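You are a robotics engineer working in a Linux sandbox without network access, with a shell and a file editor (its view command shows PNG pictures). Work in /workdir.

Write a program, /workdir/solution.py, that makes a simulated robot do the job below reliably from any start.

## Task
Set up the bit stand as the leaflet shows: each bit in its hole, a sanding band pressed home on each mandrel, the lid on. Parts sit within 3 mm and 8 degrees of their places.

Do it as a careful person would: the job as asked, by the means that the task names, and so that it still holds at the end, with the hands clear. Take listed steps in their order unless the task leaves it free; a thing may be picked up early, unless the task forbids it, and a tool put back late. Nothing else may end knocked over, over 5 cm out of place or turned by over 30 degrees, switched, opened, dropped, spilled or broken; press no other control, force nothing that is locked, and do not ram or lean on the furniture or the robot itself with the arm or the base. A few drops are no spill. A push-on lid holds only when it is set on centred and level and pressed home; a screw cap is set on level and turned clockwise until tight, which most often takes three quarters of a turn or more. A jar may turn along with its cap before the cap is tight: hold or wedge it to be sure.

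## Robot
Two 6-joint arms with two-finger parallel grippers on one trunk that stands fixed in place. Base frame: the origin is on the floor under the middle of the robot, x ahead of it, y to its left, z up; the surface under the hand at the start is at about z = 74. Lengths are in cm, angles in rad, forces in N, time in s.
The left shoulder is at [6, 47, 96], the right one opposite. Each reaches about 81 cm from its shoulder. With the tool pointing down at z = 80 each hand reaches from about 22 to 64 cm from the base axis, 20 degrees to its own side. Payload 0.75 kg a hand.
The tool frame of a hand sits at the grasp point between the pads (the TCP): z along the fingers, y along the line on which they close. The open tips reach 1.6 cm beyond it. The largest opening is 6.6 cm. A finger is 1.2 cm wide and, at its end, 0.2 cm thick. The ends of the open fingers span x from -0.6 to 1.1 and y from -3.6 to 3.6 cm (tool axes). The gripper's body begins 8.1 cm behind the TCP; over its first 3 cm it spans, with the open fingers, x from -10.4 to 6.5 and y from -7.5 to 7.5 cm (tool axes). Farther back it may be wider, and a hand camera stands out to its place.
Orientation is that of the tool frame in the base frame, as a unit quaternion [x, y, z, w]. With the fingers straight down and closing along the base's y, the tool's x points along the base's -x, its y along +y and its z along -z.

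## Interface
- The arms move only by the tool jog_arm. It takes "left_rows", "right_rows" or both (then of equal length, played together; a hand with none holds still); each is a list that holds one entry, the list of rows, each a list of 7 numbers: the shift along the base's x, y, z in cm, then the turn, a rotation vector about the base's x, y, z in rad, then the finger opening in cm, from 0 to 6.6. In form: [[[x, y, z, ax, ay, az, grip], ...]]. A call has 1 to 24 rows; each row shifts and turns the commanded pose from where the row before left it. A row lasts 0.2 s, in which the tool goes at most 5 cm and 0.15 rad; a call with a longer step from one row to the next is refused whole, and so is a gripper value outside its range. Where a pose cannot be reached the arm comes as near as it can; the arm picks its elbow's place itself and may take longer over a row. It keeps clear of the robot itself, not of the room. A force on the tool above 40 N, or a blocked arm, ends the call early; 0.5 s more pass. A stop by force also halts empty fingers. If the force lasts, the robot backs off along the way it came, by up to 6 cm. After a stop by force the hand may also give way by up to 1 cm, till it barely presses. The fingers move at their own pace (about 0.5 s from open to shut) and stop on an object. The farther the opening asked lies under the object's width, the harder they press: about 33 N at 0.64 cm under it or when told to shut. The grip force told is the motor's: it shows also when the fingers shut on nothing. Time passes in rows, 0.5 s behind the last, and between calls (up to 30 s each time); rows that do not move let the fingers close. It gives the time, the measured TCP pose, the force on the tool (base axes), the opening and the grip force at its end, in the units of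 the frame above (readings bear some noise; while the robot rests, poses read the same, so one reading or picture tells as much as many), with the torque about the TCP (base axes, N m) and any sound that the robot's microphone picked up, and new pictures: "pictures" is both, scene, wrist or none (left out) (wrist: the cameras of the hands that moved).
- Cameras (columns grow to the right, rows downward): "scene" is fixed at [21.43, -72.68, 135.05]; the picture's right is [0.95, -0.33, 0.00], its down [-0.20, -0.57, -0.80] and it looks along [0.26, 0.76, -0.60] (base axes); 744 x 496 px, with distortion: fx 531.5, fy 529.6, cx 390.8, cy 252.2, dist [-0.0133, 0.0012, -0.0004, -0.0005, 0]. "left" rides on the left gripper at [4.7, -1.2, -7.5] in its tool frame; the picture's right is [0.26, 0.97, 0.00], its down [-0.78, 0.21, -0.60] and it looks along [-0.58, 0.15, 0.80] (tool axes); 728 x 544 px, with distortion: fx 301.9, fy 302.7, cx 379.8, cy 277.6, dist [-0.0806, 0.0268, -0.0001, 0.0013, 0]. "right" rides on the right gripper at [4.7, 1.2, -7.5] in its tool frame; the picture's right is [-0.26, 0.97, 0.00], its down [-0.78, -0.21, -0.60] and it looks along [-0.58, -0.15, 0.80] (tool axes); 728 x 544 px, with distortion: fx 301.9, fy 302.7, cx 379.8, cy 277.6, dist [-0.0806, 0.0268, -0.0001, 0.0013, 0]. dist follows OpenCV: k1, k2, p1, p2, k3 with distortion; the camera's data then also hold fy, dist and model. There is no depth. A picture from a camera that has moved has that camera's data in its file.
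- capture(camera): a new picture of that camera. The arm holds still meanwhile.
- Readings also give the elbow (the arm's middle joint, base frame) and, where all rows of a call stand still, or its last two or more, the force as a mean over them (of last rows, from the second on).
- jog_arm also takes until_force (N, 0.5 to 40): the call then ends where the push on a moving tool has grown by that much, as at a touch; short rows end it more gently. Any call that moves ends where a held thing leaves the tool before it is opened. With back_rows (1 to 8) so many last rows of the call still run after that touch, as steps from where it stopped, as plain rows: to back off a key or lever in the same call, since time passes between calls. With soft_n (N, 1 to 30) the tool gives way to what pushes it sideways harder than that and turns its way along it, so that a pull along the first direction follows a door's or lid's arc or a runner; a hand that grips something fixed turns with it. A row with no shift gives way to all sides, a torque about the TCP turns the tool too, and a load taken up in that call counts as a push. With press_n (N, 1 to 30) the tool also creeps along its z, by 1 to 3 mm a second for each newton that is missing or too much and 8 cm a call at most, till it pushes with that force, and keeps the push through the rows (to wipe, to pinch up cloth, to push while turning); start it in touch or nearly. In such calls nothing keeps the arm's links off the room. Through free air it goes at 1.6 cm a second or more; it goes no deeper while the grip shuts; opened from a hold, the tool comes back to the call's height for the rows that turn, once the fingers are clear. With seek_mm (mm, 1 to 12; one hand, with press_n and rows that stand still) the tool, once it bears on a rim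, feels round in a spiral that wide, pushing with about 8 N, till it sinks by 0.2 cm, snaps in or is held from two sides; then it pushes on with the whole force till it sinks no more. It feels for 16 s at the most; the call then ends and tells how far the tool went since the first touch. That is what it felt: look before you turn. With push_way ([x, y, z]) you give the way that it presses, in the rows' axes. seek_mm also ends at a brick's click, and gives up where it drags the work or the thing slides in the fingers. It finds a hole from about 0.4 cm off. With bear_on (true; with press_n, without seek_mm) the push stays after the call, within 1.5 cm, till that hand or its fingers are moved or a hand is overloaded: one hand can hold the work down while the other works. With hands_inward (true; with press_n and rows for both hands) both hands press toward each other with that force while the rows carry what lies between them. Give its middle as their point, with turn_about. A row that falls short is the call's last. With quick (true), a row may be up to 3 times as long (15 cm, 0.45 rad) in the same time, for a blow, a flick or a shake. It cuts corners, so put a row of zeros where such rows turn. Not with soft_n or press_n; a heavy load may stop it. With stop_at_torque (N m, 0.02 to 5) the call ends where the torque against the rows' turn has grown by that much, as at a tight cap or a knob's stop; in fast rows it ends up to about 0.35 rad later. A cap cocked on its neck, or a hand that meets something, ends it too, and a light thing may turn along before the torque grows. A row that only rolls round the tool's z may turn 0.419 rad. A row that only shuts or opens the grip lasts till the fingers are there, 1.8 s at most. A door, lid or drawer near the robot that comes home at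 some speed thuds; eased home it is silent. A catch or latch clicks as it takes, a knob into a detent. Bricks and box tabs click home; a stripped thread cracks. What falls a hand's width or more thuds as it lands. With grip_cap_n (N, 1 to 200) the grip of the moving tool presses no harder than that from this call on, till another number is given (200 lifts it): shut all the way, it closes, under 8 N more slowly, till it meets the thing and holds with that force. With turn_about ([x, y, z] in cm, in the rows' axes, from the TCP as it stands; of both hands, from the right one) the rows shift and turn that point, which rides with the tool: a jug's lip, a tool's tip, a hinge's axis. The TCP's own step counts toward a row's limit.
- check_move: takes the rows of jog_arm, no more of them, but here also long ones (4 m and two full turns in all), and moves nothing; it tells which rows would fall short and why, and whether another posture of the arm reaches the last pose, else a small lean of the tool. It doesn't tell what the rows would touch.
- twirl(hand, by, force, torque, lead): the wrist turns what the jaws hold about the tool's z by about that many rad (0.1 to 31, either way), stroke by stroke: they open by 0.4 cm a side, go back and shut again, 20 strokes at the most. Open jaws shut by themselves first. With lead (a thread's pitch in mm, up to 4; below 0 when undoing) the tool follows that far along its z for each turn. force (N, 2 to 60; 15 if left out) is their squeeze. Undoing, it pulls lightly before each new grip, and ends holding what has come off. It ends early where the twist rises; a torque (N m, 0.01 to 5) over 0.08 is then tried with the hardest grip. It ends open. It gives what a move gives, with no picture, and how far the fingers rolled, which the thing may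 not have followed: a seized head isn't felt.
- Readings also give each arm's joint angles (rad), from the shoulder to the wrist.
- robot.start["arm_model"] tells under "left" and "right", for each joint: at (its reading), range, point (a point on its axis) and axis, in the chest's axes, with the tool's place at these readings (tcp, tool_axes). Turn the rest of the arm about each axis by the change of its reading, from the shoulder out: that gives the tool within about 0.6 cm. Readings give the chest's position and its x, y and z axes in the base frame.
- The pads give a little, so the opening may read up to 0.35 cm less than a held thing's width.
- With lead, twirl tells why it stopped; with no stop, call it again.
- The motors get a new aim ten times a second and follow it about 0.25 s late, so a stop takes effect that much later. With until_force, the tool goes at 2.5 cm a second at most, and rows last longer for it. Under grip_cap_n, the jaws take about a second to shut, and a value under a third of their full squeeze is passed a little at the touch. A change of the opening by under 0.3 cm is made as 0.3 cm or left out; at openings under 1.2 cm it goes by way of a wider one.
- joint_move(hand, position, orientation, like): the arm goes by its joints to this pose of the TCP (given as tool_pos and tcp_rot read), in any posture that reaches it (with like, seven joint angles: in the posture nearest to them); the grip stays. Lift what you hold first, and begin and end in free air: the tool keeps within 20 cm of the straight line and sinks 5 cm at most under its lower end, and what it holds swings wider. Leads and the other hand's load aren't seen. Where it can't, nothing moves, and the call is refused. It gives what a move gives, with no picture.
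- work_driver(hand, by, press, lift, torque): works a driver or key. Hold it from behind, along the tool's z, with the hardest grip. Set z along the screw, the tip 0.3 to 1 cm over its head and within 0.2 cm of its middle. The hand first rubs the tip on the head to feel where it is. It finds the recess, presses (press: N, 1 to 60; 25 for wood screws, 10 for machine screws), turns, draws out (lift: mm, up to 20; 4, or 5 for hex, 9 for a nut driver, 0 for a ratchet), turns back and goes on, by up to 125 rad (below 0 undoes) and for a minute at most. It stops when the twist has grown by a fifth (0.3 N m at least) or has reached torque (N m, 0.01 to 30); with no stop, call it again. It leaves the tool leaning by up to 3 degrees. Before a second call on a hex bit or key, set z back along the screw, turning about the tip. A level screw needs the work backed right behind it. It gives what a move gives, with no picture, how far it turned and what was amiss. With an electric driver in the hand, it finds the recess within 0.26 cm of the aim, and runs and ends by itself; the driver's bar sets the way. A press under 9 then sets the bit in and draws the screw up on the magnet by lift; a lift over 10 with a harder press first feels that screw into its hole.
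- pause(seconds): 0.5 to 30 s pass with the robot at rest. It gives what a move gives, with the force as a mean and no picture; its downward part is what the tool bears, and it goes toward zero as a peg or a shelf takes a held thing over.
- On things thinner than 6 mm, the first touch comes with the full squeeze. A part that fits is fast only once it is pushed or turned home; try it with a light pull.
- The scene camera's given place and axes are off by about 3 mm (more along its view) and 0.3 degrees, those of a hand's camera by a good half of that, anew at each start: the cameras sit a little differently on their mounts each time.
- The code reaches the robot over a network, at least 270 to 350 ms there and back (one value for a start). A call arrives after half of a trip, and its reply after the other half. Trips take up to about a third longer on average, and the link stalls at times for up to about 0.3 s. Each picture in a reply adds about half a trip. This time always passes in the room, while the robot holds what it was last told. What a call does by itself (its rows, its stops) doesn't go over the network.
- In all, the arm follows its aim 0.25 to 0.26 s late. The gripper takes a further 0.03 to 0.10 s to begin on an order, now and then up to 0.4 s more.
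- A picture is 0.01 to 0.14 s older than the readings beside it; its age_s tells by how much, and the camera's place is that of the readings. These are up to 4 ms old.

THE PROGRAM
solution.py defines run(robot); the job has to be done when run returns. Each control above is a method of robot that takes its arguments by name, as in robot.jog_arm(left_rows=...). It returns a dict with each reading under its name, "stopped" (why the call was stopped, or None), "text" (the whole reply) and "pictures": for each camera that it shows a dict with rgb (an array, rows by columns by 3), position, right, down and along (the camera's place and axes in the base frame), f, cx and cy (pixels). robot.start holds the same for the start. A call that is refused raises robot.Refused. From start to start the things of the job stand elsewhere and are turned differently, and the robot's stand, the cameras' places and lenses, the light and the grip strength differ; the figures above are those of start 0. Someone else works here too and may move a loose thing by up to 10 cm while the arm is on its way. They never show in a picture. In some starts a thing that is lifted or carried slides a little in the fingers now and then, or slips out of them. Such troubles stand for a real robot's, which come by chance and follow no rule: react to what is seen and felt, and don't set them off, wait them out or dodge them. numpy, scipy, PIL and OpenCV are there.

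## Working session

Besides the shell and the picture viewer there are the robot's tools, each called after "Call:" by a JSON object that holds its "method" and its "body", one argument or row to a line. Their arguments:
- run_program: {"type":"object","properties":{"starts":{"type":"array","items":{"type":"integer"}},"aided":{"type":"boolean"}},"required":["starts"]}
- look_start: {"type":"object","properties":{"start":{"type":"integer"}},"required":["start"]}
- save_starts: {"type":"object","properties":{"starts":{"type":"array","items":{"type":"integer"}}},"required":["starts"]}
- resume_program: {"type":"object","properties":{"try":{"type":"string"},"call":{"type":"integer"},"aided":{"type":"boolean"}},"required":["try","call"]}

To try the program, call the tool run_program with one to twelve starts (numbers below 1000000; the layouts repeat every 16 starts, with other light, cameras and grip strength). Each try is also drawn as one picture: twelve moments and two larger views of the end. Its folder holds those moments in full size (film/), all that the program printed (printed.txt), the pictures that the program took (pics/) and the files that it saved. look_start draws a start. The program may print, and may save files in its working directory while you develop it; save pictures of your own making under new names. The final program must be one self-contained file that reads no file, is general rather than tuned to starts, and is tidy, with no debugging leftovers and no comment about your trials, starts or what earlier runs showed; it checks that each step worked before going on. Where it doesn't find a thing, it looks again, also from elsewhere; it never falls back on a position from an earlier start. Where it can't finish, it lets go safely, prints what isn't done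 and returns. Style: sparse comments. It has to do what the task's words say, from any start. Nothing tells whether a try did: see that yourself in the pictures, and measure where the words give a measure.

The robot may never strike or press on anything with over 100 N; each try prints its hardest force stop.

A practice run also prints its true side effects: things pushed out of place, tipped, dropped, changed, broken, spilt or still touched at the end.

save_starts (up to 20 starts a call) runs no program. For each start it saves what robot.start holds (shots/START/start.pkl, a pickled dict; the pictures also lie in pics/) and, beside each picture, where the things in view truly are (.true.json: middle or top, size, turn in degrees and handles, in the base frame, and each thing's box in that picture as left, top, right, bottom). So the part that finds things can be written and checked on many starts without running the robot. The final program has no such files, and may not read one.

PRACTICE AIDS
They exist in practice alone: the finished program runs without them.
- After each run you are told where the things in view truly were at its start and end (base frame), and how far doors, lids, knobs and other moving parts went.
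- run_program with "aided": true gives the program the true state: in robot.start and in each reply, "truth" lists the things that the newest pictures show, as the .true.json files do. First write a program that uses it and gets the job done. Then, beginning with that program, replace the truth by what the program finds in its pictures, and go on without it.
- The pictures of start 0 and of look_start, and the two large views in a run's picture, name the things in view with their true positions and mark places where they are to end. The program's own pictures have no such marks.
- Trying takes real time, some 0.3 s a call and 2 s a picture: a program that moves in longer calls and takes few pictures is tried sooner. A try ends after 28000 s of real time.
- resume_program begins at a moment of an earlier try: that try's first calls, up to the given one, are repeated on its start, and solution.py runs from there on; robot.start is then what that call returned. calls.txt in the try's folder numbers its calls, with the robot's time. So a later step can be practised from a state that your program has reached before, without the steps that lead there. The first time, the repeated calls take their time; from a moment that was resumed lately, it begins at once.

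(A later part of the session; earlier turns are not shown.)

```bash
cd /workdir && cat src/d_arm.py src/e_world.py
```

```text
# ---------------------------------------------------------------- arms

class Trouble(Exception):
    pass


class Blocked(Trouble):
    pass


UPPER_ARM, FOREARM, HAND = np.array([5.955, 0, 30.0]), 30.0, 19.972
LOW = np.array([-3.0, -1.7, 0.1, -2.9, 0.12, -2.97])
HIGH = np.array([3.0, 1.19, 2.65, 2.9, 2.12, 2.97])
PLAY = np.array([0.0024, 0.012, 0.0065, 0.003, 0.004, 0.003])
STIFFNESS = 23000.0
TIP = np.array([0.35, 0, 1.55])
WIDE = 6.6


class Arm:
    """One arm. Poses are true ones: the readings with the joints' offsets added."""

    def __init__(self, link, side):
        self.link, self.side = link, side
        self.sign = -1 if side == 'left' else 1
        self.shoulder = np.array([6, -47 * self.sign, 0]) + np.round(link.reply['chest position'], 1)
        self.offsets = np.zeros(6)
        self.bias = np.zeros(3)
        self.aim_p, self.aim_R = self.read('tool_pos'), stance(0, 0)
        self.grip = WIDE
        self.held = self.taken = self.up = None
        self.setbacks = 0
        self.free = 0.0
        self.slack = np.zeros(6)
        picture = link.reply['pictures'][side]
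        R = Rotation.from_quat(self.read('tcp_rot')).as_matrix()
        self.cam_R = Rotation.from_matrix(R.T @ np.array([picture[k] for k in ('right', 'down', 'along')]).T).as_matrix()
        self.cam_p = (picture['position'] - self.read('tool_pos')) @ R
        self.seat_camera(picture)

    def read(self, name):
        return np.array(self.link.reply[f'{self.side}_{name}'], float)

    def width(self):
        return float(self.read('grip_width'))

    def joints(self):
        return np.delete(self.read('joint angles'), 2)

    def forward(self, q):
        """Tool position and axes, and a point and an axis for each joint."""
        R1 = rz(self.sign * q[0])
        elbow = self.shoulder + R1 @ ry(q[1]) @ UPPER_ARM
        R3 = R1 @ ry(q[1] + q[2])
        wrist = elbow + FOREARM * R3[:, 2]
        R4 = R3 @ rz(self.sign * q[3])
        R = R4 @ ry(q[4]) @ rz(self.sign * q[5])
        points = np.array([self.shoulder, self.shoulder, elbow, wrist, wrist, wrist])
        axes = np.array([self.sign * UP, R1[:, 1], R1[:, 1], self.sign * R3[:, 2], R4[:, 1], self.sign * R[:, 2]])
        return wrist + HAND * R[:, 2], R, points, axes

    def inverse(self, p, R):
        d = p - HAND * R[:, 2] - self.shoulder
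        upper, crook = norm(UPPER_ARM), np.arctan2(UPPER_ARM[0], UPPER_ARM[2])
        bend = np.arccos(np.clip((d @ d - upper ** 2 - FOREARM ** 2) / (2 * upper * FOREARM), -1, 1))
        lean = np.arctan2(norm(d[:2]), d[2]) - np.arctan2(FOREARM * np.sin(bend), upper + FOREARM * np.cos(bend)) - crook
        M = (rz(bearing(d)) @ ry(lean + bend + crook)).T @ R
        return np.array([self.sign * bearing(d), lean, bend + crook, self.sign * np.arctan2(M[1, 2], M[0, 2]),
                         np.arccos(np.clip(M[2, 2], -1, 1)), self.sign * np.arctan2(M[2, 1], -M[2, 0])])

    def ease(self, p, R):
        """How comfortably a pose is reached: 1 is easy, below 0 is out of reach."""
        q = self.inverse(p, R) - self.offsets
        return min(1.0, (q[2] - 0.55) / 0.4, (q[4] - 0.2) / 0.25, (np.minimum(q - LOW, HIGH - q) / 0.15).min())

    def heading(self, point):
        return bearing(point - self.shoulder)

    def pose(self):
        q = self.joints()
        p, R = self.forward(q + self.offsets)[:2]
        return p + self.read('tool_pos') - self.forward(q)[0] + self.bias, R

    def point(self, local):
        p, R = self.pose()
        return p + R @ local

    def command(self, p, R):
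        """The joint command under which the tool comes down to rest at a true pose."""
        lever = norm((p - 10 * R[:, 2] - self.shoulder)[:2])
        return self.inverse(p, R) - self.offsets - [0, 0.00066 * lever - 0.038, -0.007, 0, 0.022, 0]

    def send(self, rows, **options):
        """Plays rows, and tells why they were stopped if they were."""
        for k in range(0, len(rows), 24):
            part = [[float(v) for v in row] for row in rows[k:k + 24]]
            lag = self.lag()
            stopped = self.link.jog(**{f'{self.side}_rows': [part]}, **options)
            if stopped:
                self.aim_p = self.read('tool_pos')
                self.aim_R = Rotation.from_quat(self.read('tcp_rot')).as_matrix()
                self.slack = np.zeros(6)
                return stopped
            for row in part:
                self.aim_p, self.aim_R = self.aim_p + row[:3], turn(row[3:6]) @ self.aim_R
            self.slack = np.clip(self.slack + self.lag() - lag, -PLAY, PLAY)
        return None

    def lag(self):
        return self.inverse(self.aim_p, self.aim_R) - self.joints()

    def rows_through(self, poses):
        rows, p0, R0 = [], self.aim_p, self.aim_R
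        for p, R in poses:
            step = np.round(np.r_[p - p0, rotvec(R @ R0.T)], 9)
            n = int(max(norm(step[:3]) / 4.5, norm(step[3:]) / 0.14)) + 1
            rows += [[*step / n, self.grip]] * n
            p0, R0 = p, R
        return rows

    def rows_along(self, *moves, step=0.5):
        rows = []
        for move in moves:
            n = int(norm(move) / step) + 1
            rows += [[*np.asarray(move) / n, 0, 0, 0, self.grip]] * n
        return rows

    def shift(self, *moves, step=0.5, **options):
        return self.send(self.rows_along(*moves, step=step), **options)

    def lift(self, height, step=0.5):
        """Rises straight, taking up the joints' play first."""
        goal = self.point(TIP) + height * UP
        q, shoulder = self.inverse(self.aim_p, self.aim_R), self.joints()[1]
        q += 1.7 * PLAY * np.clip((self.inverse(self.aim_p + UP, self.aim_R) - q) / 0.004, -1, 1)
        for _ in range(9):
            if self.send(self.rows_through([self.forward(q)[:2]])) or self.joints()[1] < shoulder - 0.0012:
                break
            q[1] -= 0.004
        self.climb(goal, step)

    def climb(self, goal, step=0.5):
        start = self.point(TIP)[2]
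        for _ in range(int((goal[2] - start) / step) + 8):
            miss = goal - self.point(TIP)
            rise = min(miss[2], step if self.point(TIP)[2] - start < 1.0 else 1.5)
            if miss[2] < 0.25 or self.shift(np.r_[np.clip(0.6 * miss[:2], -0.3, 0.3), rise]):
                break

    def swivel(self, S, about, shift=0.0):
        """Turns the tool by S about one of its points, and shifts it."""
        return self.send(self.rows_through([(self.aim_p + shift + (np.eye(3) - S) @ self.aim_R @ about, S @ self.aim_R)]))

    def sink(self, local, goal, force=5.0, step=0.15, patience=0, steer=None):
        """Steps a point of the tool straight down to a goal. Tells whether it got there before the push grew by force.
        With patience, it feels about for that many steps under that push. steer gives the turn that is still wanted."""
        across = self.sign * rz(self.heading(goal))[:, 1] * norm((goal - self.shoulder)[:2])
        felt = 0
        for _ in range(60 + patience):
            miss = goal + min(0.008 * felt, 0.08) * rz(0.5 * felt)[:, 0] - self.point(local)
            if miss[2] > -0.04:
                return True
            move = np.r_[np.clip(0.5 * miss[:2], -0.25, 0.25), max(-step if miss[2] > -1.6 else -0.3, miss[2] - 0.05)]
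            way = np.clip(miss @ unit(across) / 0.06, -1, 1)
            move += way * across * max(0.8 * PLAY[0] - np.sign(way) * self.slack[0], 0)
            if self.push() > force:
                felt += 1
                move[2] = 0.1 * (self.push() > force + 3)
            twist = rotvec(steer()) + min(0.001 * felt, 0.012) * np.sin(0.8 * felt) * UP if steer else np.zeros(3)
            S = turn(np.clip(0.5 * twist, -0.01, 0.01) * (norm(twist) > 0.005))
            if felt > patience or norm(self.aim_p - self.read('tool_pos')) > 4 or self.swivel(S, local, move):
                break
        return False

    def centre(self, local, goal):
        """Nudges a point of the tool along the fingers' closing line until it is level with a goal."""
        for _ in range(10):
            line = self.pose()[1][:, 1]
            miss = (goal - self.point(local)) @ line
            if abs(miss) < 0.07 or self.shift(np.clip(0.8 * miss, -0.15, 0.15) * line):
                break

    def rock(self, local):
        """Leans the tool a little to every side about one of its points."""
        p, R = self.aim_p, self.aim_R
        leans = [turn(0.06 * rz(a)[:, 0]) for a in np.arange(9) * np.pi / 2] + [np.eye(3)]
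        self.send(self.rows_through([(p + (np.eye(3) - S) @ R @ local, S @ R) for S in leans for _ in range(2)]))

    def press(self, local, force):
        """Bears straight down with a point of the tool, up to a force. Ends early when something snaps home."""
        start, way = self.point(local), [(self.aim_p, self.aim_R)]
        _, _, points, axes = self.forward(self.joints())
        strain = -np.cross(axes, start - points)[:, 2] / STIFFNESS
        for _ in range(int(force)):
            miss = start - self.point(local)
            if self.link.snapped or self.push() > force or miss[2] > 1:
                break
            p, R = self.forward(self.inverse(self.aim_p, self.aim_R) + 1.6 * strain)[:2]
            way.append((p + np.clip(0.6 * miss, -0.25, 0.25) * [1, 1, 0], R))
            if self.send(self.rows_through(way[-1:] * 2)):
                return
        for pose in way[::-3] + way[:1]:
            if self.push() < 3 or self.send(self.rows_through([pose])):
                break

    def rise(self, height):
        """Lifts the tool and lets it down a little, so that it is ready to sink again."""
        self.lift(height + 0.7)
        self.shift(-1.6 * UP)
        self.tare()

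    def tare(self):
        self.free = self.read('contact_force')[2]

    def push(self):
        return self.read('contact_force')[2] - self.free

    def set_grip(self, opening, **options):
        self.grip = opening
        self.send([[0, 0, 0, 0, 0, 0, opening]] * 3, **options)
        return self.width()

    def camera(self, p, R):
        return R @ self.cam_R, p + R @ self.cam_p

    def seat_camera(self, picture):
        """Finds the camera's seat on its mount from the outline of the fingers."""
        view = View(picture, self.cam_R, self.cam_p)
        height, width = view.hidden.shape
        view.hidden[int(0.8 * height):] = view.hidden[:, :width // 5] = view.hidden[:, -width // 6:] = 1
        wedges = Shape(finger_pieces(self.width())[::3])
        x, score, _, _ = fit([view], wedges, lambda x: (wedges.V - view.o - x[:3]) @ turn(x[3:]) + view.o,
                             [0.2] * 3 + [0.003] * 3, reaches=(20, 14, 9, 5, 3, 2, 2))
        if score > 0.8:
            self.cam_p, self.cam_R = self.cam_p + x[:3], turn(x[3:]) @ self.cam_R
        self.lens = View(picture, self.cam_R, self.cam_p)
        pixels = self.lens.rgb[:height // 3:4, ::4].reshape(-1, 3)
        self.gain = 190 / np.median(pixels[pixels.sum(1) > np.percentile(pixels.sum(1), 40)], axis=0)


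class Link:
    """The robot, with its newest readings."""

    def __init__(self, robot):
        self.robot, self.reply, self.snapped = robot, robot.start, False

    def jog(self, **arguments):
        try:
            self.reply = self.robot.jog_arm(**arguments)
        except self.robot.Refused as reason:
            raise Trouble(f'a move was refused: {reason}')
        self.snapped |= any(sound in str(self.reply.get('heard')) for sound in ('snap', 'click'))
        return self.reply['stopped']

    def pictures(self, arms):
        self.jog(pictures='wrist', **{f'{arm.side}_rows': [[[0, 0, 0, 0, 0, 0, arm.grip]]] for arm in arms})
        return [self.reply['pictures'][arm.side] for arm in arms]


# ---------------------------------------------------------------- things and the arms' calibration

class Thing:
    """Its frame lies at the middle of its foot, and rides on its carrier: a hand, another thing or None."""

    def __init__(self, kind, t, R=np.eye(3), carrier=None, colour=None):
        self.kind, self.colour, self.name = kind, colour, colour or kind
        self.sunk, self.hole, self.score, self.tugs = 0.0, None, 0.0, 0
        self.keyed = kind != 'band'  # whether it is known which end is the foot
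        self.put(np.array(t, float), R, carrier)

    def __str__(self):
        return f'{self.colour} band' if self.colour else self.kind

    def pose(self):
        if self.carrier is None:
            return self.t, self.R
        p, R = self.carrier.pose()
        return p + R @ self.t, R @ self.R

    def put(self, t, R, carrier):
        p, S = (np.zeros(3), np.eye(3)) if carrier is None else carrier.pose()
        self.t, self.R, self.carrier = (t - p) @ S, S.T @ R, carrier

    def plant(self, holder, hole):
        """Stands a bit in a hole of the board or the base."""
        top, self.sunk = (DECK, BORE_DEPTH) if holder.kind == 'base' else (FOAM, SLOT_DEPTH)
        self.put(holder.at(hole, top - self.sunk), np.eye(3), holder)
        self.hole = hole

    def on(self, kind):
        return isinstance(self.carrier, Thing) and self.carrier.kind == kind

    def wedged(self):
        """Whether it has resisted in its hole, and so is next to be taken deep in the fingers."""
        return self.sunk and self.tugs > 1 and self.tugs % 3 != 1

    def flip(self):
        self.t, self.R = self.t + BAND_LENGTH * self.R[:, 2], self.R @ np.diag([1.0, -1, -1])

    def at(self, *local):
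        t, R = self.pose()
        return t + R @ np.r_[(0, 0, *np.hstack(local))[-3:]]

    def axis(self):
        return self.pose()[1][:, 2]

    def stands(self):
        return abs(self.axis()[2]) > 0.7

    def yaw(self):
        return bearing(self.pose()[1][:, 0 if self.stands() else 2])

    def shape(self, eye):
        if self.kind in HEADS:
            return bit_shape(self.kind, self.sunk)
        if self.kind in ('base', 'band'):
            return band_shape(self.colour) if self.colour else base_shape(eye)
        return {'board': board_shape, 'tray': tray_shape, 'lid': lid_shape}[self.kind]()

    def model(self, eye=1e3 * UP):
        t, R = self.pose()
        shape = self.shape((eye - t) @ R)
        return shape, shape.V @ R.T + t

    def blocks(self):
        """Upright blocks round the thing: middle, x axis, half sizes and top."""
        shape, V = self.model()
        frame = rz(self.yaw())
        for a, b in list(zip(shape.first, shape.first[1:]))[:{'band': 1, 'base': 2, 'board': 2}.get(self.kind)]:
            low, high = (V[a:b] @ frame).min(0), (V[a:b] @ frame).max(0)
            yield [*(frame @ (low + high) / 2)[:2], *frame[:2, 0], *(high - low)[:2] / 2, high[2]]

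    def refine(self, views, sigma, pivot, frame=np.eye(3), reaches=(4, 3, 2, 1.5)):
        """Fits shifts along and turns about the frame's axes, and gives the share of the outline that was found."""
        (t, R), c = self.pose(), self.at(pivot)
        shape, V = self.model(views[0].o)
        x, score, _, _ = fit(views, shape, lambda x: (V - c) @ turn(frame @ x[3:]).T + c + frame @ x[:3],
                             np.maximum(sigma, 1e-5), reaches=reaches, step=1.5)
        S = turn(frame @ x[3:])
        self.put(S @ (t - c) + c + frame @ x[:3], S @ R, self.carrier)
        return score

    def middle(self):
        return self.at((LENGTH[self.kind] + self.sunk) / 2)

    def move_over(self, point):
        self.put(self.at(0) + (point - self.middle()) * [1, 1, 0], self.pose()[1], self.carrier)

    def follow(self, view, reach):
        """Shifts it at its height to where its outline matches best, within some pixels."""
        self.move_over(view.on_plane(view.pix(self.middle()) + view.match(*self.model(view.o), reach)[0], self.middle()[2])[0])

    def offset(self, view, sigma):
        """How far from its place it seems to be in a view, and the share of its outline that was found there."""
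        shape, V = self.model(view.o)
        middle = V.mean(0)
        starts = [depth * unit(middle - view.o) for depth in (0, sigma, -sigma, 2 * sigma)]
        if self.sunk:
            starts.append(view.o - middle + norm(middle - view.o) * view.rays(view.pix(middle) + view.match(shape, V, 27)[0])[0])
        fits = [fit([view], shape, lambda x: V + x, [sigma] * 3, start, (8, 6, 4, 3, 2, 1.5), 1.5) for start in starts]
        return max(fits, key=lambda f: f[1])[:2]

    def pinpoint(self, view):
        """Fits a bit in its hole. Once it has been tugged at, it may lean there."""
        self.plant(self.carrier, self.hole)
        (t, R), mouth = self.pose(), self.at(self.sunk)
        shift, score = self.offset(view, 0.1)
        fits = [(score + 0.05, score, t + shift, R)]
        for way in np.arange(8) * np.pi / 4 if self.tugs else ():
            S = turn(0.28 * rz(self.carrier.yaw() + way)[:, 0])
            self.put(mouth + S @ (t - mouth), S, self.carrier)
            score = self.refine([view], [0.08, 0.08, 0.06, 0.05, 0.05, 0], self.sunk, reaches=(6, 4, 3, 2, 1.5))
            fits.append((score, score, *self.pose()))
        _, score, t, R = max(fits, key=lambda f: f[0])
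        self.put(t, R, self.carrier)
        return score

    def trace(self, view, spread, reaches=(8, 6, 4, 3, 2, 1.5)):
        """Fits its place and turn at its height. Gives the score, and how much farther off its size makes it seem."""
        (t, R), c = self.pose(), self.middle()
        shape, V = self.model(view.o)
        frame = np.c_[np.eye(3)[:, :2], unit(c - view.o)]
        x, score, _, _ = fit([view], shape, lambda x: (V - c) @ rz(x[3]).T + c + frame @ x[:3],
                             [spread, spread, 0.5, 1e-5 if self.stands() else 0.15], reaches=reaches, step=1.5)
        self.put(rz(x[3]) @ (t - c) + view.on_plane(view.pix(c + frame @ x[:3]), c[2])[0], rz(x[3]) @ R, self.carrier)
        return score, x[2]

    def exposure(self, view):
        """The share of its outline that is not hidden in a view."""
        bare, (shape, V) = copy.copy(view), self.model(view.o)
        bare.solids, bare.sees = [], lambda uv: np.ones(len(uv), bool)
        return len(view.outline(shape, V)[0]) / max(len(bare.outline(shape, V)[0]), 12)


LOOSE, ROUGH = [1, 1, 1, 0.05, 0.05, 0.05], [0.4, 0.4, 0.4, 0.02, 0.02, 0.02]
NUDGED, KNOWN = [0.4, 0.4, 0.15, 0.005, 0.005, 0.02], [0.15, 0.15, 0.15, 0.005, 0.005, 0.005]


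class Sight:
    """Where a thing seems to be in one view, fitted from a guess that may be off by some pixels."""

    def __init__(self, view, thing, search, sigma):
        self.thing, self.score = thing, -1.0
        t, R = thing.pose()
        self.descend(view, t, R, search, sigma)
        for depth in (1.5, -1.5, 3, -3) if search else ():
            if self.score < 0.6:
                self.descend(view, t + depth * sigma[2] * unit(t - view.o), R, search, sigma)
        for length, enough in ((0.8, 0.6), (0.4, 0.8)) if search else ():  # the edge of a shadow may have caught the fit
            for way in np.arange(4) * np.pi / 2:
                if 0.15 < self.score < enough:
                    self.descend(view, self.t + length * self.R @ rz(way)[:, 0], self.R, 0, sigma)
        if search and self.score < 0.8:
            self.descend(view, t, R, 0, sigma)

    def descend(self, view, t, R, search, sigma):
        if search:
            shape, middle = self.thing.shape((view.o - t) @ R), view.pix(t + 2 * UP)
            S = swing(*view.rays([middle, middle + view.match(shape, shape.V @ R.T + t, search, 2)[0]]))
            t, R = S @ (t - view.o) + view.o, S @ R
        for reaches in ((10, 8, 6, 4), (3, 2, 2)) if search else ((5, 3, 2, 2),):
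            shape = self.thing.shape((view.o - t) @ R)
            V = shape.V @ R.T
            x, score, cover, count = fit([view], shape, lambda x: V @ turn(x[3:]).T + t + x[:3], sigma, reaches=reaches)
            t, R = t + x[:3], turn(x[3:]) @ R
        if score > self.score:
            self.t, self.R, self.score, self.cover, self.count = t, R, score, cover, count

    def good(self, settled=False):
        """Where the thing's place is settled, the sight has to be the plainer the farther it lies from there."""
        enough = 0.47 if self.thing.kind == 'base' else 0.42
        if settled:
            t, R = self.thing.pose()
            enough = 0.36 + 0.2 * norm(slab(5, 1.7, [DECK]) @ (self.R - R).T + self.t - t).max()
        return self.score > enough and self.count > 60


class Calibration:
    """Finds the joints' offsets from sights of flat things, which mostly stay put between sights."""

    PRIOR = np.array([0.025, 0.02, 0.02, 0.06, 0.03, 0.04])

    def __init__(self, arms):
        self.arms, self.sights = arms, []

    def add(self, arm, sight):
        p, R = arm.pose()
        q = arm.joints()
        sight.arm, sight.q, sight.rest = arm, q, arm.read('tool_pos') - arm.forward(q)[0]
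        sight.local_t, sight.local_R = (sight.t - p) @ R, R.T @ sight.R
        sight.place = np.r_[sight.t[:2], bearing(sight.R[:, 0])]
        known = len([s for s in self.sights if s.arm is arm]) >= 8
        shift = np.r_[sight.t[:2] - sight.thing.at(0)[:2], 10 * wrap(sight.place[2] - sight.thing.yaw())]
        sight.moved = norm(shift) > (0.5 if known else 4)
        self.sights.append(sight)
        del self.sights[20:-30]
        for k in range(6):
            self.improve(k > 1)
        sight.thing.put(np.r_[sight.place[:2], TABLE], rz(sight.place[2]), None)

    def improve(self, robust):
        size = 12 + 3 * len(self.sights)
        H, g = np.zeros((size, size)), np.zeros(size)

        def term(columns, J, miss, noise, tail):
            W = np.linalg.inv(noise)
            if tail:
                W = W / (1 + miss @ W @ miss / tail)
            H[np.ix_(columns, columns)] += J.T @ W @ J
            g[columns] -= J.T @ W @ miss

        for k, arm in enumerate(self.arms):
            term(6 * k + np.arange(6), np.eye(6), arm.offsets, np.diag(self.PRIOR ** 2), 0)
        before = {}
        for k, sight in enumerate(self.sights):
            own, loose = 12 + 3 * k + np.arange(3), sight is self.sights[-1] and not robust
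            p, R, points, axes = sight.arm.forward(sight.q + sight.arm.offsets)
            t = p + sight.rest + R @ sight.local_t
            sight.miss = np.r_[t - [*sight.place[:2], TABLE], rotvec(R @ sight.local_R @ rz(-sight.place[2]))]
            J = np.vstack([np.cross(axes, t - points).T, axes.T])
            noise = 4 * sight.cover + J @ J.T * 0.001 ** 2 + np.diag([0.03] * 3 + [0.002] * 3) ** 2
            term(np.r_[6 * self.arms.index(sight.arm) + np.arange(6), own], np.c_[J, -np.eye(6)[:, [0, 1, 5]]],
                 sight.miss, noise, 0 if loose else 15)
            if sight.thing in before:
                place, columns = before[sight.thing]
                step = sight.place - place
                step[2] = wrap(step[2])
                if not sight.moved and norm(step * [1, 1, 10]) < 4:
                    term(np.r_[own, columns], np.c_[np.eye(3), -np.eye(3)], step,
                         np.diag([0.03, 0.03, 0.003]) ** 2, 0 if loose else 6)
            before[sight.thing] = sight.place, own
        change = np.linalg.solve(H, g)
        for k, arm in enumerate(self.arms):
            arm.offsets = arm.offsets + change[6 * k:6 * k + 6]
        for sight, step in zip(self.sights, change[12:].reshape(-1, 3)):
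            sight.place = sight.place + step
```

```bash
cd /workdir && cat src/g_scene.py src/b_shapes.py
```

```text
# ---------------------------------------------------------------- looking and moving about

SPOTS = [(364, 130), (220, 120), (510, 120)]
SEARCH = [(42, 8), (57, 10), (42, -6), (57, -6), (40, -22), (55, -22), (40, -38), (55, -38), (40, 24), (40, 40), (58, 24), (58, 42),
          (27, -24), (27, -4), (27, 16)]
UNSEEN = [50, 0, 1, 0, 16, 50, TABLE + 7]
SLEEVE = np.vstack([4 * np.eye(3), -4 * np.eye(3), 9 * UP])


class Scene:
    def __init__(self, robot):
        self.link = Link(robot)
        self.arms = self.left, self.right = Arm(self.link, 'left'), Arm(self.link, 'right')
        self.calibration = Calibration(self.arms)
        self.things = []
        self.base = self.board = self.tray = None
        self.loose, self.surveyed = {}, False
        self.dice, self.unrest = np.random.default_rng(0), 0.0

    def other(self, arm):
        return self.right if arm is self.left else self.left

    def whim(self):
        """A small random cost, so that what has failed is next tried in another way."""
        return self.unrest * self.dice.random()

    def blocks(self, without=()):
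        fixed = [PEDESTAL] if self.surveyed else [PEDESTAL, UNSEEN]
        return np.array(fixed + [b for thing in self.things if thing not in without and thing.carrier not in self.arms
                                 for b in thing.blocks()])

    @staticmethod
    def gaps(points, blocks):
        """Sideways and upward distances of points from blocks."""
        d = points[:, None, :2] - blocks[:, :2]
        x = np.abs(d[..., 0] * blocks[:, 2] + d[..., 1] * blocks[:, 3]) - blocks[:, 4]
        y = np.abs(d[..., 1] * blocks[:, 2] - d[..., 0] * blocks[:, 3]) - blocks[:, 5]
        side = np.hypot(np.maximum(x, 0), np.maximum(y, 0)) + np.minimum(np.maximum(x, y), 0)
        return side, points[:, None, 2] - blocks[:, 6]

    def margin(self, points):
        """How far points are from the leaflet, the shelf at the table's right end and the wall at its left."""
        right = self.tray.at(0)[1] - 28 if self.tray else -46
        left = self.board.at(0)[1] + 25 if self.board else 56
        x, y = points[..., 0], points[..., 1]
        return np.min([-beyond_wall(points), np.maximum(y - right, 38 - x), left - y], axis=0)

    def room(self, p, R, opening, blocks):
        """The room that a hand at a pose has to spare."""
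        points, need = hand_cloud(round(opening, 1))
        points = points @ R.T + p
        room = np.minimum(points[:, 2] - TABLE + 0.3, self.margin(points)) - need
        low = points[:, 2] < TABLE + 12
        if low.any():
            room[low] = np.minimum(room[low], np.maximum(*self.gaps(points[low], blocks)).min(1) - need[low])
        return room.min()

    @staticmethod
    def cloud(arm, p, R):
        """Points over the hand, what it holds, the forearm and the space that the forearm rises through."""
        points = hand_cloud(round(arm.grip, 1))[0]
        if arm.held:
            points = np.vstack([points, arm.held.shape(UP).V[::3] @ arm.held.R.T + arm.held.t])
        elbow, wrist = arm.forward(arm.inverse(p, R))[2][2:4]
        return np.vstack([points @ R.T + p] + [wrist + share * (elbow - wrist) + SLEEVE for share in np.arange(0.15, 0.9, 0.1)])

    def park(self, arm, polite=False):
        self.travel(arm, np.array([27, -32 * arm.sign, 99.0]), stance(0.4 * arm.sign, 0.1), polite)

    def travel(self, arm, p, R, polite=True):
        """Goes up, across by the joints and down again to a pose, clear of the things and the other hand."""
        q0, q1 = arm.inverse(arm.aim_p, arm.aim_R), arm.command(p, R)
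        end, end_R = arm.forward(q1)[:2]
        n = int(max(norm(end - arm.aim_p) / 2.5, np.abs(q1 - q0).max() / 0.09)) + 2
        shares = (1 - np.cos(np.pi * np.arange(n + 1) / n)) / 4 + np.arange(n + 1) / n / 2
        blocks, poses, heights = self.blocks(), [], []
        floor = TABLE + 4 * (norm((end - arm.aim_p)[:2]) > 4)
        other = self.other(arm)
        theirs = cKDTree(self.cloud(other, *other.pose()))
        berth = min(3.0, theirs.query(self.cloud(arm, *arm.pose()))[0].min() - 1.0) if other.held else 4.5
        for share in shares:
            q = q0 + share * (q1 - q0)
            points = self.cloud(arm, *arm.forward(q + arm.offsets)[:2])
            side, over = self.gaps(points, blocks)
            lowest = min(np.where(side < 2, over, 99).min(initial=99), points[:, 2].min() - floor)
            via, via_R = arm.forward(q)[:2]
            rise = max(3.0 - lowest, 0, arm.aim_p[2] + share * (end[2] + 2.5 - arm.aim_p[2]) - via[2])
            via[0] -= max(0, beyond_wall(points + rise * UP).max())
            poses.append((via, via_R))
            heights.append(via[2] + rise)
            if polite and share > 0 and theirs.query(points[::2] + rise * UP)[0].min() < berth:
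                if other.held:
                    raise Blocked(f'the {arm.side} hand cannot get past the other')
                self.park(other)
                return self.travel(arm, p, R, False)
        for k, (via, _) in enumerate(poses):
            via[2] = max(h - 0.7 * max(abs(j - k) - 1, 0) for j, h in enumerate(heights))
        steps = int((poses[-1][0][2] - end[2]) / 1.5) + 1
        down = [(poses[-1][0] + (end - poses[-1][0]) * k / steps, end_R) for k in range(steps + 1)]
        arm.bias = np.zeros(3)
        stopped = arm.send(arm.rows_through(poses[:1] + poses + down))
        if stopped:
            raise Trouble(f'the {arm.side} arm was stopped on its way: {stopped}')
        at, at_R = arm.pose()
        if norm(at - p) > 2.2 or norm(rotvec(at_R @ R.T)) > 0.12:
            arm.aim_p, arm.aim_R = arm.aim_p + at - p, at_R @ R.T @ arm.aim_R
            if polite is None:
                raise Trouble(f'the {arm.side} arm does not get there')
            self.travel(arm, p, R, None)
        arm.tare()

    def look(self, *arms):
        """A view from each of these hands, with both hands masked out."""
        views = []
        for arm, picture in zip(arms, self.link.pictures(arms)):
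            view = View(picture, *arm.camera(*arm.pose()), arm.gain)
            fingers, other = Shape(finger_pieces(arm.width())), self.other(arm)
            (p, R), hand = other.pose(), hand_shape(other.width())
            view.arm, view.fingers = arm, arm.lens.cover(fingers, fingers.V)
            view.hidden = view.cover(hand, hand.V @ R.T + p, 3, view.fingers.copy())
            views.append(view)
        return views

    @staticmethod
    def peer(view, arm):
        """Lifts the mask over a hand, so that only what lies behind its fingers is hidden."""
        p, R = arm.pose()
        view.hidden = view.fingers * (view.arm is not arm)
        view.solids = [ConvexHull(V @ R.T + p).equations - [0, 0, 0, 0.02 if view.arm is arm else 0.05]
                       for V, _, _ in finger_pieces(arm.width())]

    def clear_of(self, view, thing):
        """The view with all that stands in front of a thing masked out."""
        if thing.kind in FOOTPRINT:
            return view.masked([t for t in self.things if t.kind not in FOOTPRINT])
        far = norm(thing.at(1) - view.o)
        return view.masked([t for t in self.things if t is not thing and t.kind not in FOOTPRINT
                            and norm(t.at(1) - view.o) < far])

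    def register(self, view, thing, search=0, learn=False):
        """Corrects a view and its hand's position by a flat thing in it. Tells whether the thing was there."""
        count = len([s for s in self.calibration.sights if s.arm is view.arm])
        sigma = LOOSE if count < 4 else ROUGH if count < 8 else NUDGED if search else KNOWN
        sight = Sight(self.clear_of(view, thing), thing, search, sigma)
        if not sight.good(thing is self.base and not learn):
            return not search and self.register(view, thing, 12)
        if learn:
            self.calibration.add(view.arm, sight)
        t, R = thing.pose()
        view.R, view.o = R @ sight.R.T @ view.R, R @ sight.R.T @ (view.o - sight.t) + t
        arm = view.arm
        arm.bias = arm.bias + view.o + view.R @ arm.cam_R.T @ (TIP - arm.cam_p) - arm.point(TIP)
        return True

    @staticmethod
    def align(view, thing, sigma):
        """Corrects a view and its hand's position by a small thing in it. Gives the share of the outline that was found."""
        x, score = thing.offset(view, sigma)
        view.o, view.arm.bias = view.o - x, view.arm.bias - x
        return score

    def viewpoints(self, arm, target, distances, over=(False,)):
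        """Reachable poses that show a point beside the fingers, each with its line of sight and distance."""
        for turned, tilt, flip in itertools.product(np.arange(-0.9, 0.91, 0.225), np.arange(0, 1.1, 0.15), over):
            R = stance(arm.heading(target) + turned, tilt, flip)
            for ray, distance in itertools.product(arm.lens.rays(SPOTS) @ R.T, distances):
                p = target - distance * ray - R @ arm.cam_p
                if ray[2] < -0.35 and arm.ease(p, R) > 0.5:
                    yield p, R, ray, distance

    def vantage(self, arm, target, merit, distances=(22, 26), over=(False,), avoid=None):
        """Goes to the free viewpoint of most merit. The other hand stays, or will be, at the points to avoid."""
        blocks, theirs = self.blocks(), None if avoid is None else cKDTree(avoid)
        for p, R, ray, distance in sorted(self.viewpoints(arm, target, distances, over), key=lambda c: self.whim() - merit(*c)):
            if self.room(p, R, arm.grip, blocks) < 2:
                continue
            if theirs is None or (theirs.query(self.cloud(arm, p, R))[0].min() > 3.5
                                  and theirs.query(target - np.arange(3, distance)[:, None] * ray)[0].min() > 1.2):
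                with contextlib.suppress(Blocked):
                    return self.travel(arm, p, R)
        raise Blocked(f'the {arm.side} hand finds no place to look from')

    def view_from(self, arm, target, distances, aside, slant):
        best = unit(rz(arm.heading(target) + aside) @ [slant, 0, -1])
        self.vantage(arm, target, lambda p, R, ray, distance: ray @ best - 0.002 * distance, distances)

    def view_from_above(self, arm, target, distances=(24, 28), aside=0.0):
        self.view_from(arm, target, distances, aside, 0.4)
        return self.look(arm)[0]

    def identify(self, view, kind):
        """A sight of the base, the board or the tray, wherever it is in the view."""
        sights = [Sight(view, guess, 24, LOOSE) for guess in find_flat(view, kind)]
        if kind == 'base':
            sights = [s for s in sights if label_shown(view, s.t, s.R) > 0.08]
        if kind == 'tray':
            sights = [s for s in sights if pegs_shown(view, s.t, s.R) > 1]
        sights = [s for s in sights if s.good() and abs(s.t[2] - TABLE) < 3.5 and s.R[2, 2] > 0.98]
        return max(sights, key=lambda s: s.score, default=None)

    def find(self, kind, arm, places):
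        """Looks for a flat thing at one place after another."""
        for k, place in enumerate(places):
            view = self.view_from_above(arm, np.array([*place, TABLE + 1.5]), (27, 32), 0.6 * (k % 3 - 1) * (k > 0))
            sight = self.identify(view.masked([a.held for a in self.arms if a.held]), kind)
            if sight:
                if getattr(self, kind) is None:
                    setattr(self, kind, sight.thing)
                    self.things.append(sight.thing)
                thing = sight.thing = getattr(self, kind)
                if kind == 'board' and np.cos(thing.yaw() - bearing(sight.R[:, 0])) < 0:
                    sight.R = sight.R @ rz(np.pi)
                self.calibration.add(arm, sight)
                return thing
        raise Trouble(f'the {kind} is not to be seen')

    def refind(self, thing, arm):
        return self.find(thing.kind, arm, thing.at(0)[:2] + np.array([(0, 0), (-4, 8), (-4, -8), (4, 0), (-8, 0)]))

    def ground(self, view, uv, height):
        """Where a pixel's ray is at a height over whatever lies under it, and the flat thing there."""
        tops = [(block, flat) for flat in (self.base, self.board, self.tray) if flat
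                for block in list(flat.blocks())[:1 if flat is self.tray else 2]]
        for block, flat in sorted(tops, key=lambda c: -c[0][6]):
            point = view.on_plane(uv, block[6] + height)
            if self.gaps(point, np.array([block]))[0] < 0:
                return point[0], flat
        return view.on_plane(uv, TABLE + height)[0], None

    def spot_band(self, view, colour):
        """The band of a colour, be it lying, standing or on a mandrel."""
        guesses = {}
        for patch, middle in patches(view, colour):
            places = [(*self.ground(view, middle, BAND_LENGTH / 2 if axis[2] else BAND_RADIUS), axis)
                      for axis in [UP] + [rz(a)[:, 0] for a in np.arange(0, np.pi, np.pi / 12)]]
            for mandrel in (t for t in self.things if t.kind == 'mandrel' and t.on('base')):
                point = view.on_plane(middle, mandrel.at(FLANGE + BAND_LENGTH / 2)[2])[0]
                places += [(point, mandrel, UP)] * bool(norm(point - mandrel.at(FLANGE + BAND_LENGTH / 2)) < 0.7)
            for point, carrier, axis in places:
                if over_table(point) and norm(point - view.o) < 50:
                    band = Thing('band', point - axis * BAND_LENGTH / 2, swing(UP, axis), carrier, colour)
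                    guesses.setdefault((band.stands(), band.on('mandrel')), []).append((overlap(view, *band.model(view.o), patch), band))
        best = []
        for alike in guesses.values():
            share, band = max(alike, key=lambda g: g[0])
            if share > 0.35:
                band.score, depth = band.trace(view, 0.2, (4, 3, 2, 1.5, 1.5))
                best.append((band.score + share - 0.2 * abs(depth) - 0.1 * band.stands() + 0.2 * band.on('mandrel'), band))
        return max(best, key=lambda f: f[0], default=(0, None))[1]

    def spot_bit(self, view, kind):
        lost = [t.middle() for t in self.things if t.kind == kind and not t.sunk]
        view, found = view.masked([t for t in self.things if t.kind not in FOOTPRINT and (t.sunk or t.kind != kind)]), []
        for pixel, yaw, mark in bit_marks(view, kind):
            point, flat = self.ground(view, pixel, 0.4)
            for way in (yaw, yaw + np.pi) if over_table(point) and self.margin(point) > 0 else ():
                bit = lying_bit(kind, point - 0.4 * UP, way, flat)
                score, depth = bit.trace(view, 0.2, (4, 3, 2, 1.5, 1.5))
                bit.score = ((score + mark - 0.1 * abs(depth)) * min(bit.exposure(view) + 0.2, 1) + likeness(view, bit)
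                             - (0.2 if self.margin(point) > 3.5 else 0.5))
                if bit.score > 0.55:
                    found.append((bit.score - 0.03 * min((norm(bit.middle() - p) for p in lost), default=0), bit))
        return max(found, key=lambda f: f[0], default=(0, None))[1]

    def spot_lid(self, view):
        def locate(middle):
            t, flat = self.ground(view, middle, KNOB_TOP - 0.6)
            return np.r_[t[:2], TABLE + TRAY * (flat is self.tray)]

        t = spot_knob(view, locate)
        yaw, plainly = (0, 0) if t is None else lid_yaw(view, t)
        if plainly < 0.003:
            return None
        lid = Thing('lid', t, rz(yaw))
        lid.score = 1.0
        return lid

    def spot(self, view, name):
        return self.spot_lid(view) if name == 'lid' else self.spot_bit(view, name) if name in HEADS else self.spot_band(view, name)

    def nearest(self, point):
        return min(self.arms, key=lambda arm: norm(point - arm.shoulder))

    def search(self, names, first=(), barren=()):
        """Looks over the table until these loose things are all found, though not at the barren points."""
        for k, place in enumerate(list(first) + 2 * SEARCH):
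            missing = [name for name in names if name not in self.loose]
            if not missing:
                return
            target = np.array([*place[:2], TABLE + 1])
            aside = 0.6 * (k >= len(first) + len(SEARCH)) * (-1) ** k
            try:
                view = self.view_from_above(self.nearest(target), target, (26, 30, 35), aside)
            except Blocked:
                continue
            for name in missing:
                thing = self.spot(view, name)
                if thing and all(norm(thing.middle() - point) > 2 for point in barren):
                    self.loose[name] = thing
                    self.things.append(thing)
        missing = [name for name in names if name not in self.loose]
        if missing:
            raise Trouble(f'not to be seen: {", ".join(missing)}')

    def study(self, name):
        """Takes a close look at a loose thing, and searches for it if it is not there."""
        barren = []
        for k, aside in enumerate((0, 0.7, -0.7, 0.3, -0.3)):
            self.search([name])
            old = self.loose.pop(name)
            point = old.at(KNOB_TOP) if name == 'lid' else old.middle()
            thing = self.spot(self.view_from_above(self.nearest(point), point, (18, 21, 24, 28), aside), name)
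            self.things.remove(old)
            if thing is None:
                barren += [point] * (k > 0 and name in HEADS)
                self.search([name], point[:2] + np.array([(0, 0), (-3, 7), (-3, -7), (-9, 0), (5, 0)]), barren)
                continue
            self.loose[name] = thing
            self.things.append(thing)
            if old.keyed and not thing.keyed and abs(thing.axis() @ old.axis()) > 0.7:
                thing.keyed = True
                if thing.axis() @ old.axis() < 0:
                    thing.flip()
            if thing.score > 0.7 - 0.05 * k and norm(thing.middle() - old.middle()) < 5:
                if thing.on('mandrel'):
                    thing.put(thing.carrier.at(FLANGE), thing.carrier.pose()[1], thing.carrier)
                    del self.loose[name]
                return thing
        raise Trouble(f'the {name} is not to be seen well')

    def survey(self):
        self.find('tray', self.right, [(48, -24), (46, -14), (46, -34), (54, -24), (42, -24), (46, -6)])
        for arm, aside in ((self.right, -0.6), (self.left, 0), (self.left, -0.6)):
            with contextlib.suppress(Trouble):
                self.register(self.view_from_above(arm, self.tray.at(0), (22, 26, 30, 34), aside), self.tray, 24, True)
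        self.find('board', self.left, [(51, 31), (48, 22), (48, 40), (44, 31), (56, 31)])
        views = []
        for aside in (0, -0.5, 0.5, 0.2):
            view = self.view_from_above(self.left, self.board.at(3), (22, 25), aside)
            views += [view] if self.register(view, self.board, 14, True) else []
            kinds = name_bits(views, self.board)
            if kinds and len(views) > 1:
                break
        else:
            raise Trouble('the bits are not to be seen')
        for kind, slot in zip(kinds, SLOTS):
            self.things.append(Thing(kind, UP))
            self.things[-1].plant(self.board, slot)
        self.search(['lid'] + BAND_ORDER)
        self.surveyed = True

    def calibrate(self):
        """Looks at the base from unlike postures, so that each arm's offsets show."""
        self.park(self.right)
        self.find('base', self.left, [(50, 7), (48, 16), (48, -3), (54, 7), (40, 7)])
        self.refind(self.base, self.right)
        for arm, count in ((self.right, 3), (self.left, 7), (self.right, 4)):
            for _ in range(count):
                used = np.array([s.q + arm.offsets for s in self.calibration.sights if s.arm is arm])
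                novelty = lambda p, R, ray, d: (norm((arm.inverse(p, R) - used) * [2, 1, 1, 1, 1, 0.4]).min()
                                                - 0.02 * d - 3 * max(ray[2] + 0.65, 0))
                self.vantage(arm, self.base.at(2), novelty, (19, 24) if len(used) > 2 else (25,), (False, True))
                if not self.register(self.look(arm)[0], self.base, 40 if len(used) < 4 else 16, True):
                    self.refind(self.base, arm)


# ---------------------------------------------------------------- shapes of things

class Shape:
    """Convex pieces as (vertices, layer, colour of inside minus outside). Higher layers hide lower ones."""

    def __init__(self, pieces):
        self.pieces = pieces
        self.V = np.vstack([p[0] for p in pieces])
        self.first = np.cumsum([0] + [len(p[0]) for p in pieces])
        self.sharp = np.ones(len(self.V))


def hue(*rgb):
    return np.r_[unit(np.array(rgb, float)), 0]


ANY = np.array([0, 0, 0, 1.0])
BRIGHT, DARK, COPPER, LABEL = hue(1, 1, 1), hue(-1, -1, -1), hue(1, -0.4, -0.6), hue(0.1, -1, -0.5)

RIM, SEAT, DECK = 1.81, 1.9, 2.6
FOAM, SLOT_DEPTH, BORE_DEPTH = 2.4, 1.4, 1.6
TRAY = 0.8
LID_TOP, KNOB_TOP = 4.2, 5.8
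BAND_LENGTH, BAND_RADIUS, BAND_BORE = 1.26, 0.41, 0.32
LENGTH = {'mandrel': 4.0, 'flame': 4.2, 'carbide': 4.1, 'polisher': 4.3, 'brush': 4.22, 'band': BAND_LENGTH, 'lid': KNOB_TOP}
FLANGE = 2.74
SHANK = 0.1175
BACK_ROW = [(x, 1.7) for x in (-5.1, -1.7, 1.7, 5.1)]
FRONT_ROW = [(x, -1.7) for x in (-5.1, -1.7, 1.7, 5.1)]
SLOTS = [(x, y) for y in (2, -2) for x in (-5.4, -1.8, 1.8, 5.4)]
PEGS = [(x, -5.8) for x in (-5.4, -1.8, 1.8, 5.4)]

# The leaflet's plan, left to right as seen from the label.
BAND_ORDER = ['brown', 'yellow', 'pink', 'blue']
BIT_ORDER = ['flame', 'carbide', 'polisher', 'brush']

# Logarithms of red and of blue over green.
TINTS = {'brown': (0.29, -0.15), 'yellow': (0.14, -0.89), 'pink': (0.34, 0.11), 'blue': (-0.32, 0.29),
         'lid': (0.2, -0.06), 'label': (0.54, 0.18), 'carbide': (0.21, -0.84), 'polisher': (-0.68, -0.3),
         'brush': (0.33, 0.56), 'flame': (0.013, -0.024), 'mandrel': (-0.003, 0.006)}

HEADS = {
    'mandrel': [lathe((2.66, 0.41), (FLANGE, 0.41)), lathe((FLANGE, 0.305), (3.78, 0.305), (4.0, 0.228))],
    'flame': [lathe((2.72, 0.13), (2.99, 0.29), (3.3, 0.325), (3.72, 0.25), (4.06, 0.15), (4.2, 0.03))],
    'carbide': [lathe((2.8, 0.35), (4.02, 0.35), (4.1, 0.28))],
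    'polisher': [lathe((2.7, 0.35), (2.96, 0.47), (3.53, 0.41), (4.04, 0.25), (4.3, 0.13))],
    'brush': [lathe((2.7, 0.22), (4.22, 0.49))],
}

# How a bit lies: the height of its axis at the foot, and its slope.
REST = {'mandrel': (0.67, -0.097), 'flame': (0.12, 0.06), 'carbide': (0.35, 0), 'polisher': (0.78, -0.105), 'brush': (0.12, 0.088)}


def bit_shape(kind, sunk):
    head = BRIGHT + 1.6 * ANY if kind == 'flame' else 2 * ANY
    return Shape([(lathe((sunk, SHANK), (2.75, SHANK)), 0, 3 * ANY)] + [(V, 0, head) for V in HEADS[kind]])


def band_shape(colour):
    rgb = np.exp(np.insert(TINTS[colour], 1, 0))
    return Shape([(lathe((0, BAND_RADIUS), (BAND_LENGTH, BAND_RADIUS)), 0, 1.5 * hue(*rgb - rgb.mean()) + 0.5 * ANY)])


def bore(at, eye):
    """The dark of a countersunk hole as it shows from the eye, drawn on the deck."""
    P = ring(0.136, DECK - 0.135, at, 12)
    P += (eye - P) * 0.135 / max(eye[2] - P[0, 2], 0.5)
    d = P[:, :2] - at
    P[:, :2] = at + d * np.minimum(1, 0.275 / norm(d))[:, None]
    return P


def base_shape(eye):
    pieces = [(slab(8, 4.6, (0, RIM)), 0, 3 * COPPER + 0.3 * ANY),
              (np.vstack([slab(7.15, 3.75, (RIM, DECK - 0.03), 0.4), slab(7.12, 3.72, [DECK], 0.4)]), 1, 0.3 * ANY - 3 * COPPER),
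              (slab(7.135, 3.735, [DECK - 0.015], 0.4), 2, 1.5 * BRIGHT),
              (slab(1.495, 0.29, [DECK + 0.02], at=(0, -3.1)), 3, 3 * LABEL)]
    shape = Shape(pieces + [(bore(h, eye), 3, 1.5 * DARK) for h in BACK_ROW + FRONT_ROW])
    for start in shape.first[:2]:
        shape.sharp[start:start + 20] = 0.05  # shadows blur the lower edges
    return shape


def board_shape():
    return Shape([(slab(9, 5.5, (0, 0.79), 1.0), 0, DARK), (slab(7.2, 3.395, (0.79, FOAM)), 1, DARK),
                  (slab(7.2, 3.395, [FOAM]), 2, ANY)] + [(ring(0.255, FOAM, s, 12), 3, DARK) for s in SLOTS])


def tray_shape():
    pegs = [(lathe((TRAY, 0.28), (1.2, 0.28)) + [*at, 0], 1, DARK) for at in PEGS]
    return Shape([(slab(9.5, 8.5, (0, TRAY), 1.0), 0, DARK)] + pegs)


def lid_shape():
    neck, head = lathe((LID_TOP, 0.7), (4.8, 0.7)), lathe((4.8, 0.9), (KNOB_TOP - 0.1, 0.9), (KNOB_TOP, 0.81))
    hood = np.vstack([slab(7.54, 4.14, (0, LID_TOP - 0.17), 0.3), slab(7.38, 3.98, [LID_TOP - 0.01], 0.14)])
    return Shape([(hood, 0, 3 * DARK), (neck, 1, 3 * COPPER), (head, 1, 3 * COPPER)])


def finger_pieces(opening):
    wedge = np.array([[0.85, 0, 1.58], [-0.14, 0, 1.53], [0.85, 0.18, 1.58], [-0.14, 0.18, 1.53],
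                      [-2.73, 0.72, -5.57], [-2.73, 2.9, -5.57], [2.05, 0.7, -4.57], [2.05, 2.91, -4.57]])
    boss = np.vstack([ring(1.28, y, (1.45, -5.04))[:, [0, 2, 1]] for y in (0.81, 2.65)])
    block = np.array(list(itertools.product((-2.3, 2.7), (0.8, 2.6), (-5.6, -7.0))))
    return [((V + [0, opening / 2, 0]) * [1, side, 1], 0, DARK) for side in (-1, 1) for V in (wedge, boss, block)]


def box(x, y, z):
    return np.array(list(itertools.product(x, y, z)), float)


BODY = [box((-2.8, 2.8), (-7.5, 7.5), (-11, -7.2)), box((2, 6.5), (-3, 3), (-11, -7)),
        box((-10.4, -2), (-2.8, 2.8), (-14, -8.1)), box((-3.5, 3.5), (-4, 4), (-24, -11))]


def hand_shape(opening):
    return Shape(finger_pieces(opening) + [(V, 0, DARK) for V in BODY])


@functools.lru_cache(None)
def hand_cloud(opening):
    """Points over the hand, and the room that each of them should keep."""
    points = []
    for V, _, _ in finger_pieces(opening)[::3]:
        for t in (0, 0.06, 0.14, 0.24, 0.36, 0.5, 0.66, 0.83, 1):
            a, b, c, d = V[:4] * (1 - t) + V[[6, 4, 7, 5]] * t
            points += [a, b, c, d, (c + d) / 2]
    points += [p for V, _, _ in finger_pieces(opening)[1::3] for p in V[::4]]
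    for V in BODY:
        low, high = V.min(0), V.max(0)
        grid = box(*[np.linspace(a, b, int((b - a) / 2.2) + 2) for a, b in zip(low, high)])
        points += list(grid[((grid == low) | (grid == high)).any(1)])
    points = np.array(points)
    return points, np.clip(0.1 * (1.5 - points[:, 2]), 0, 0.7)
```

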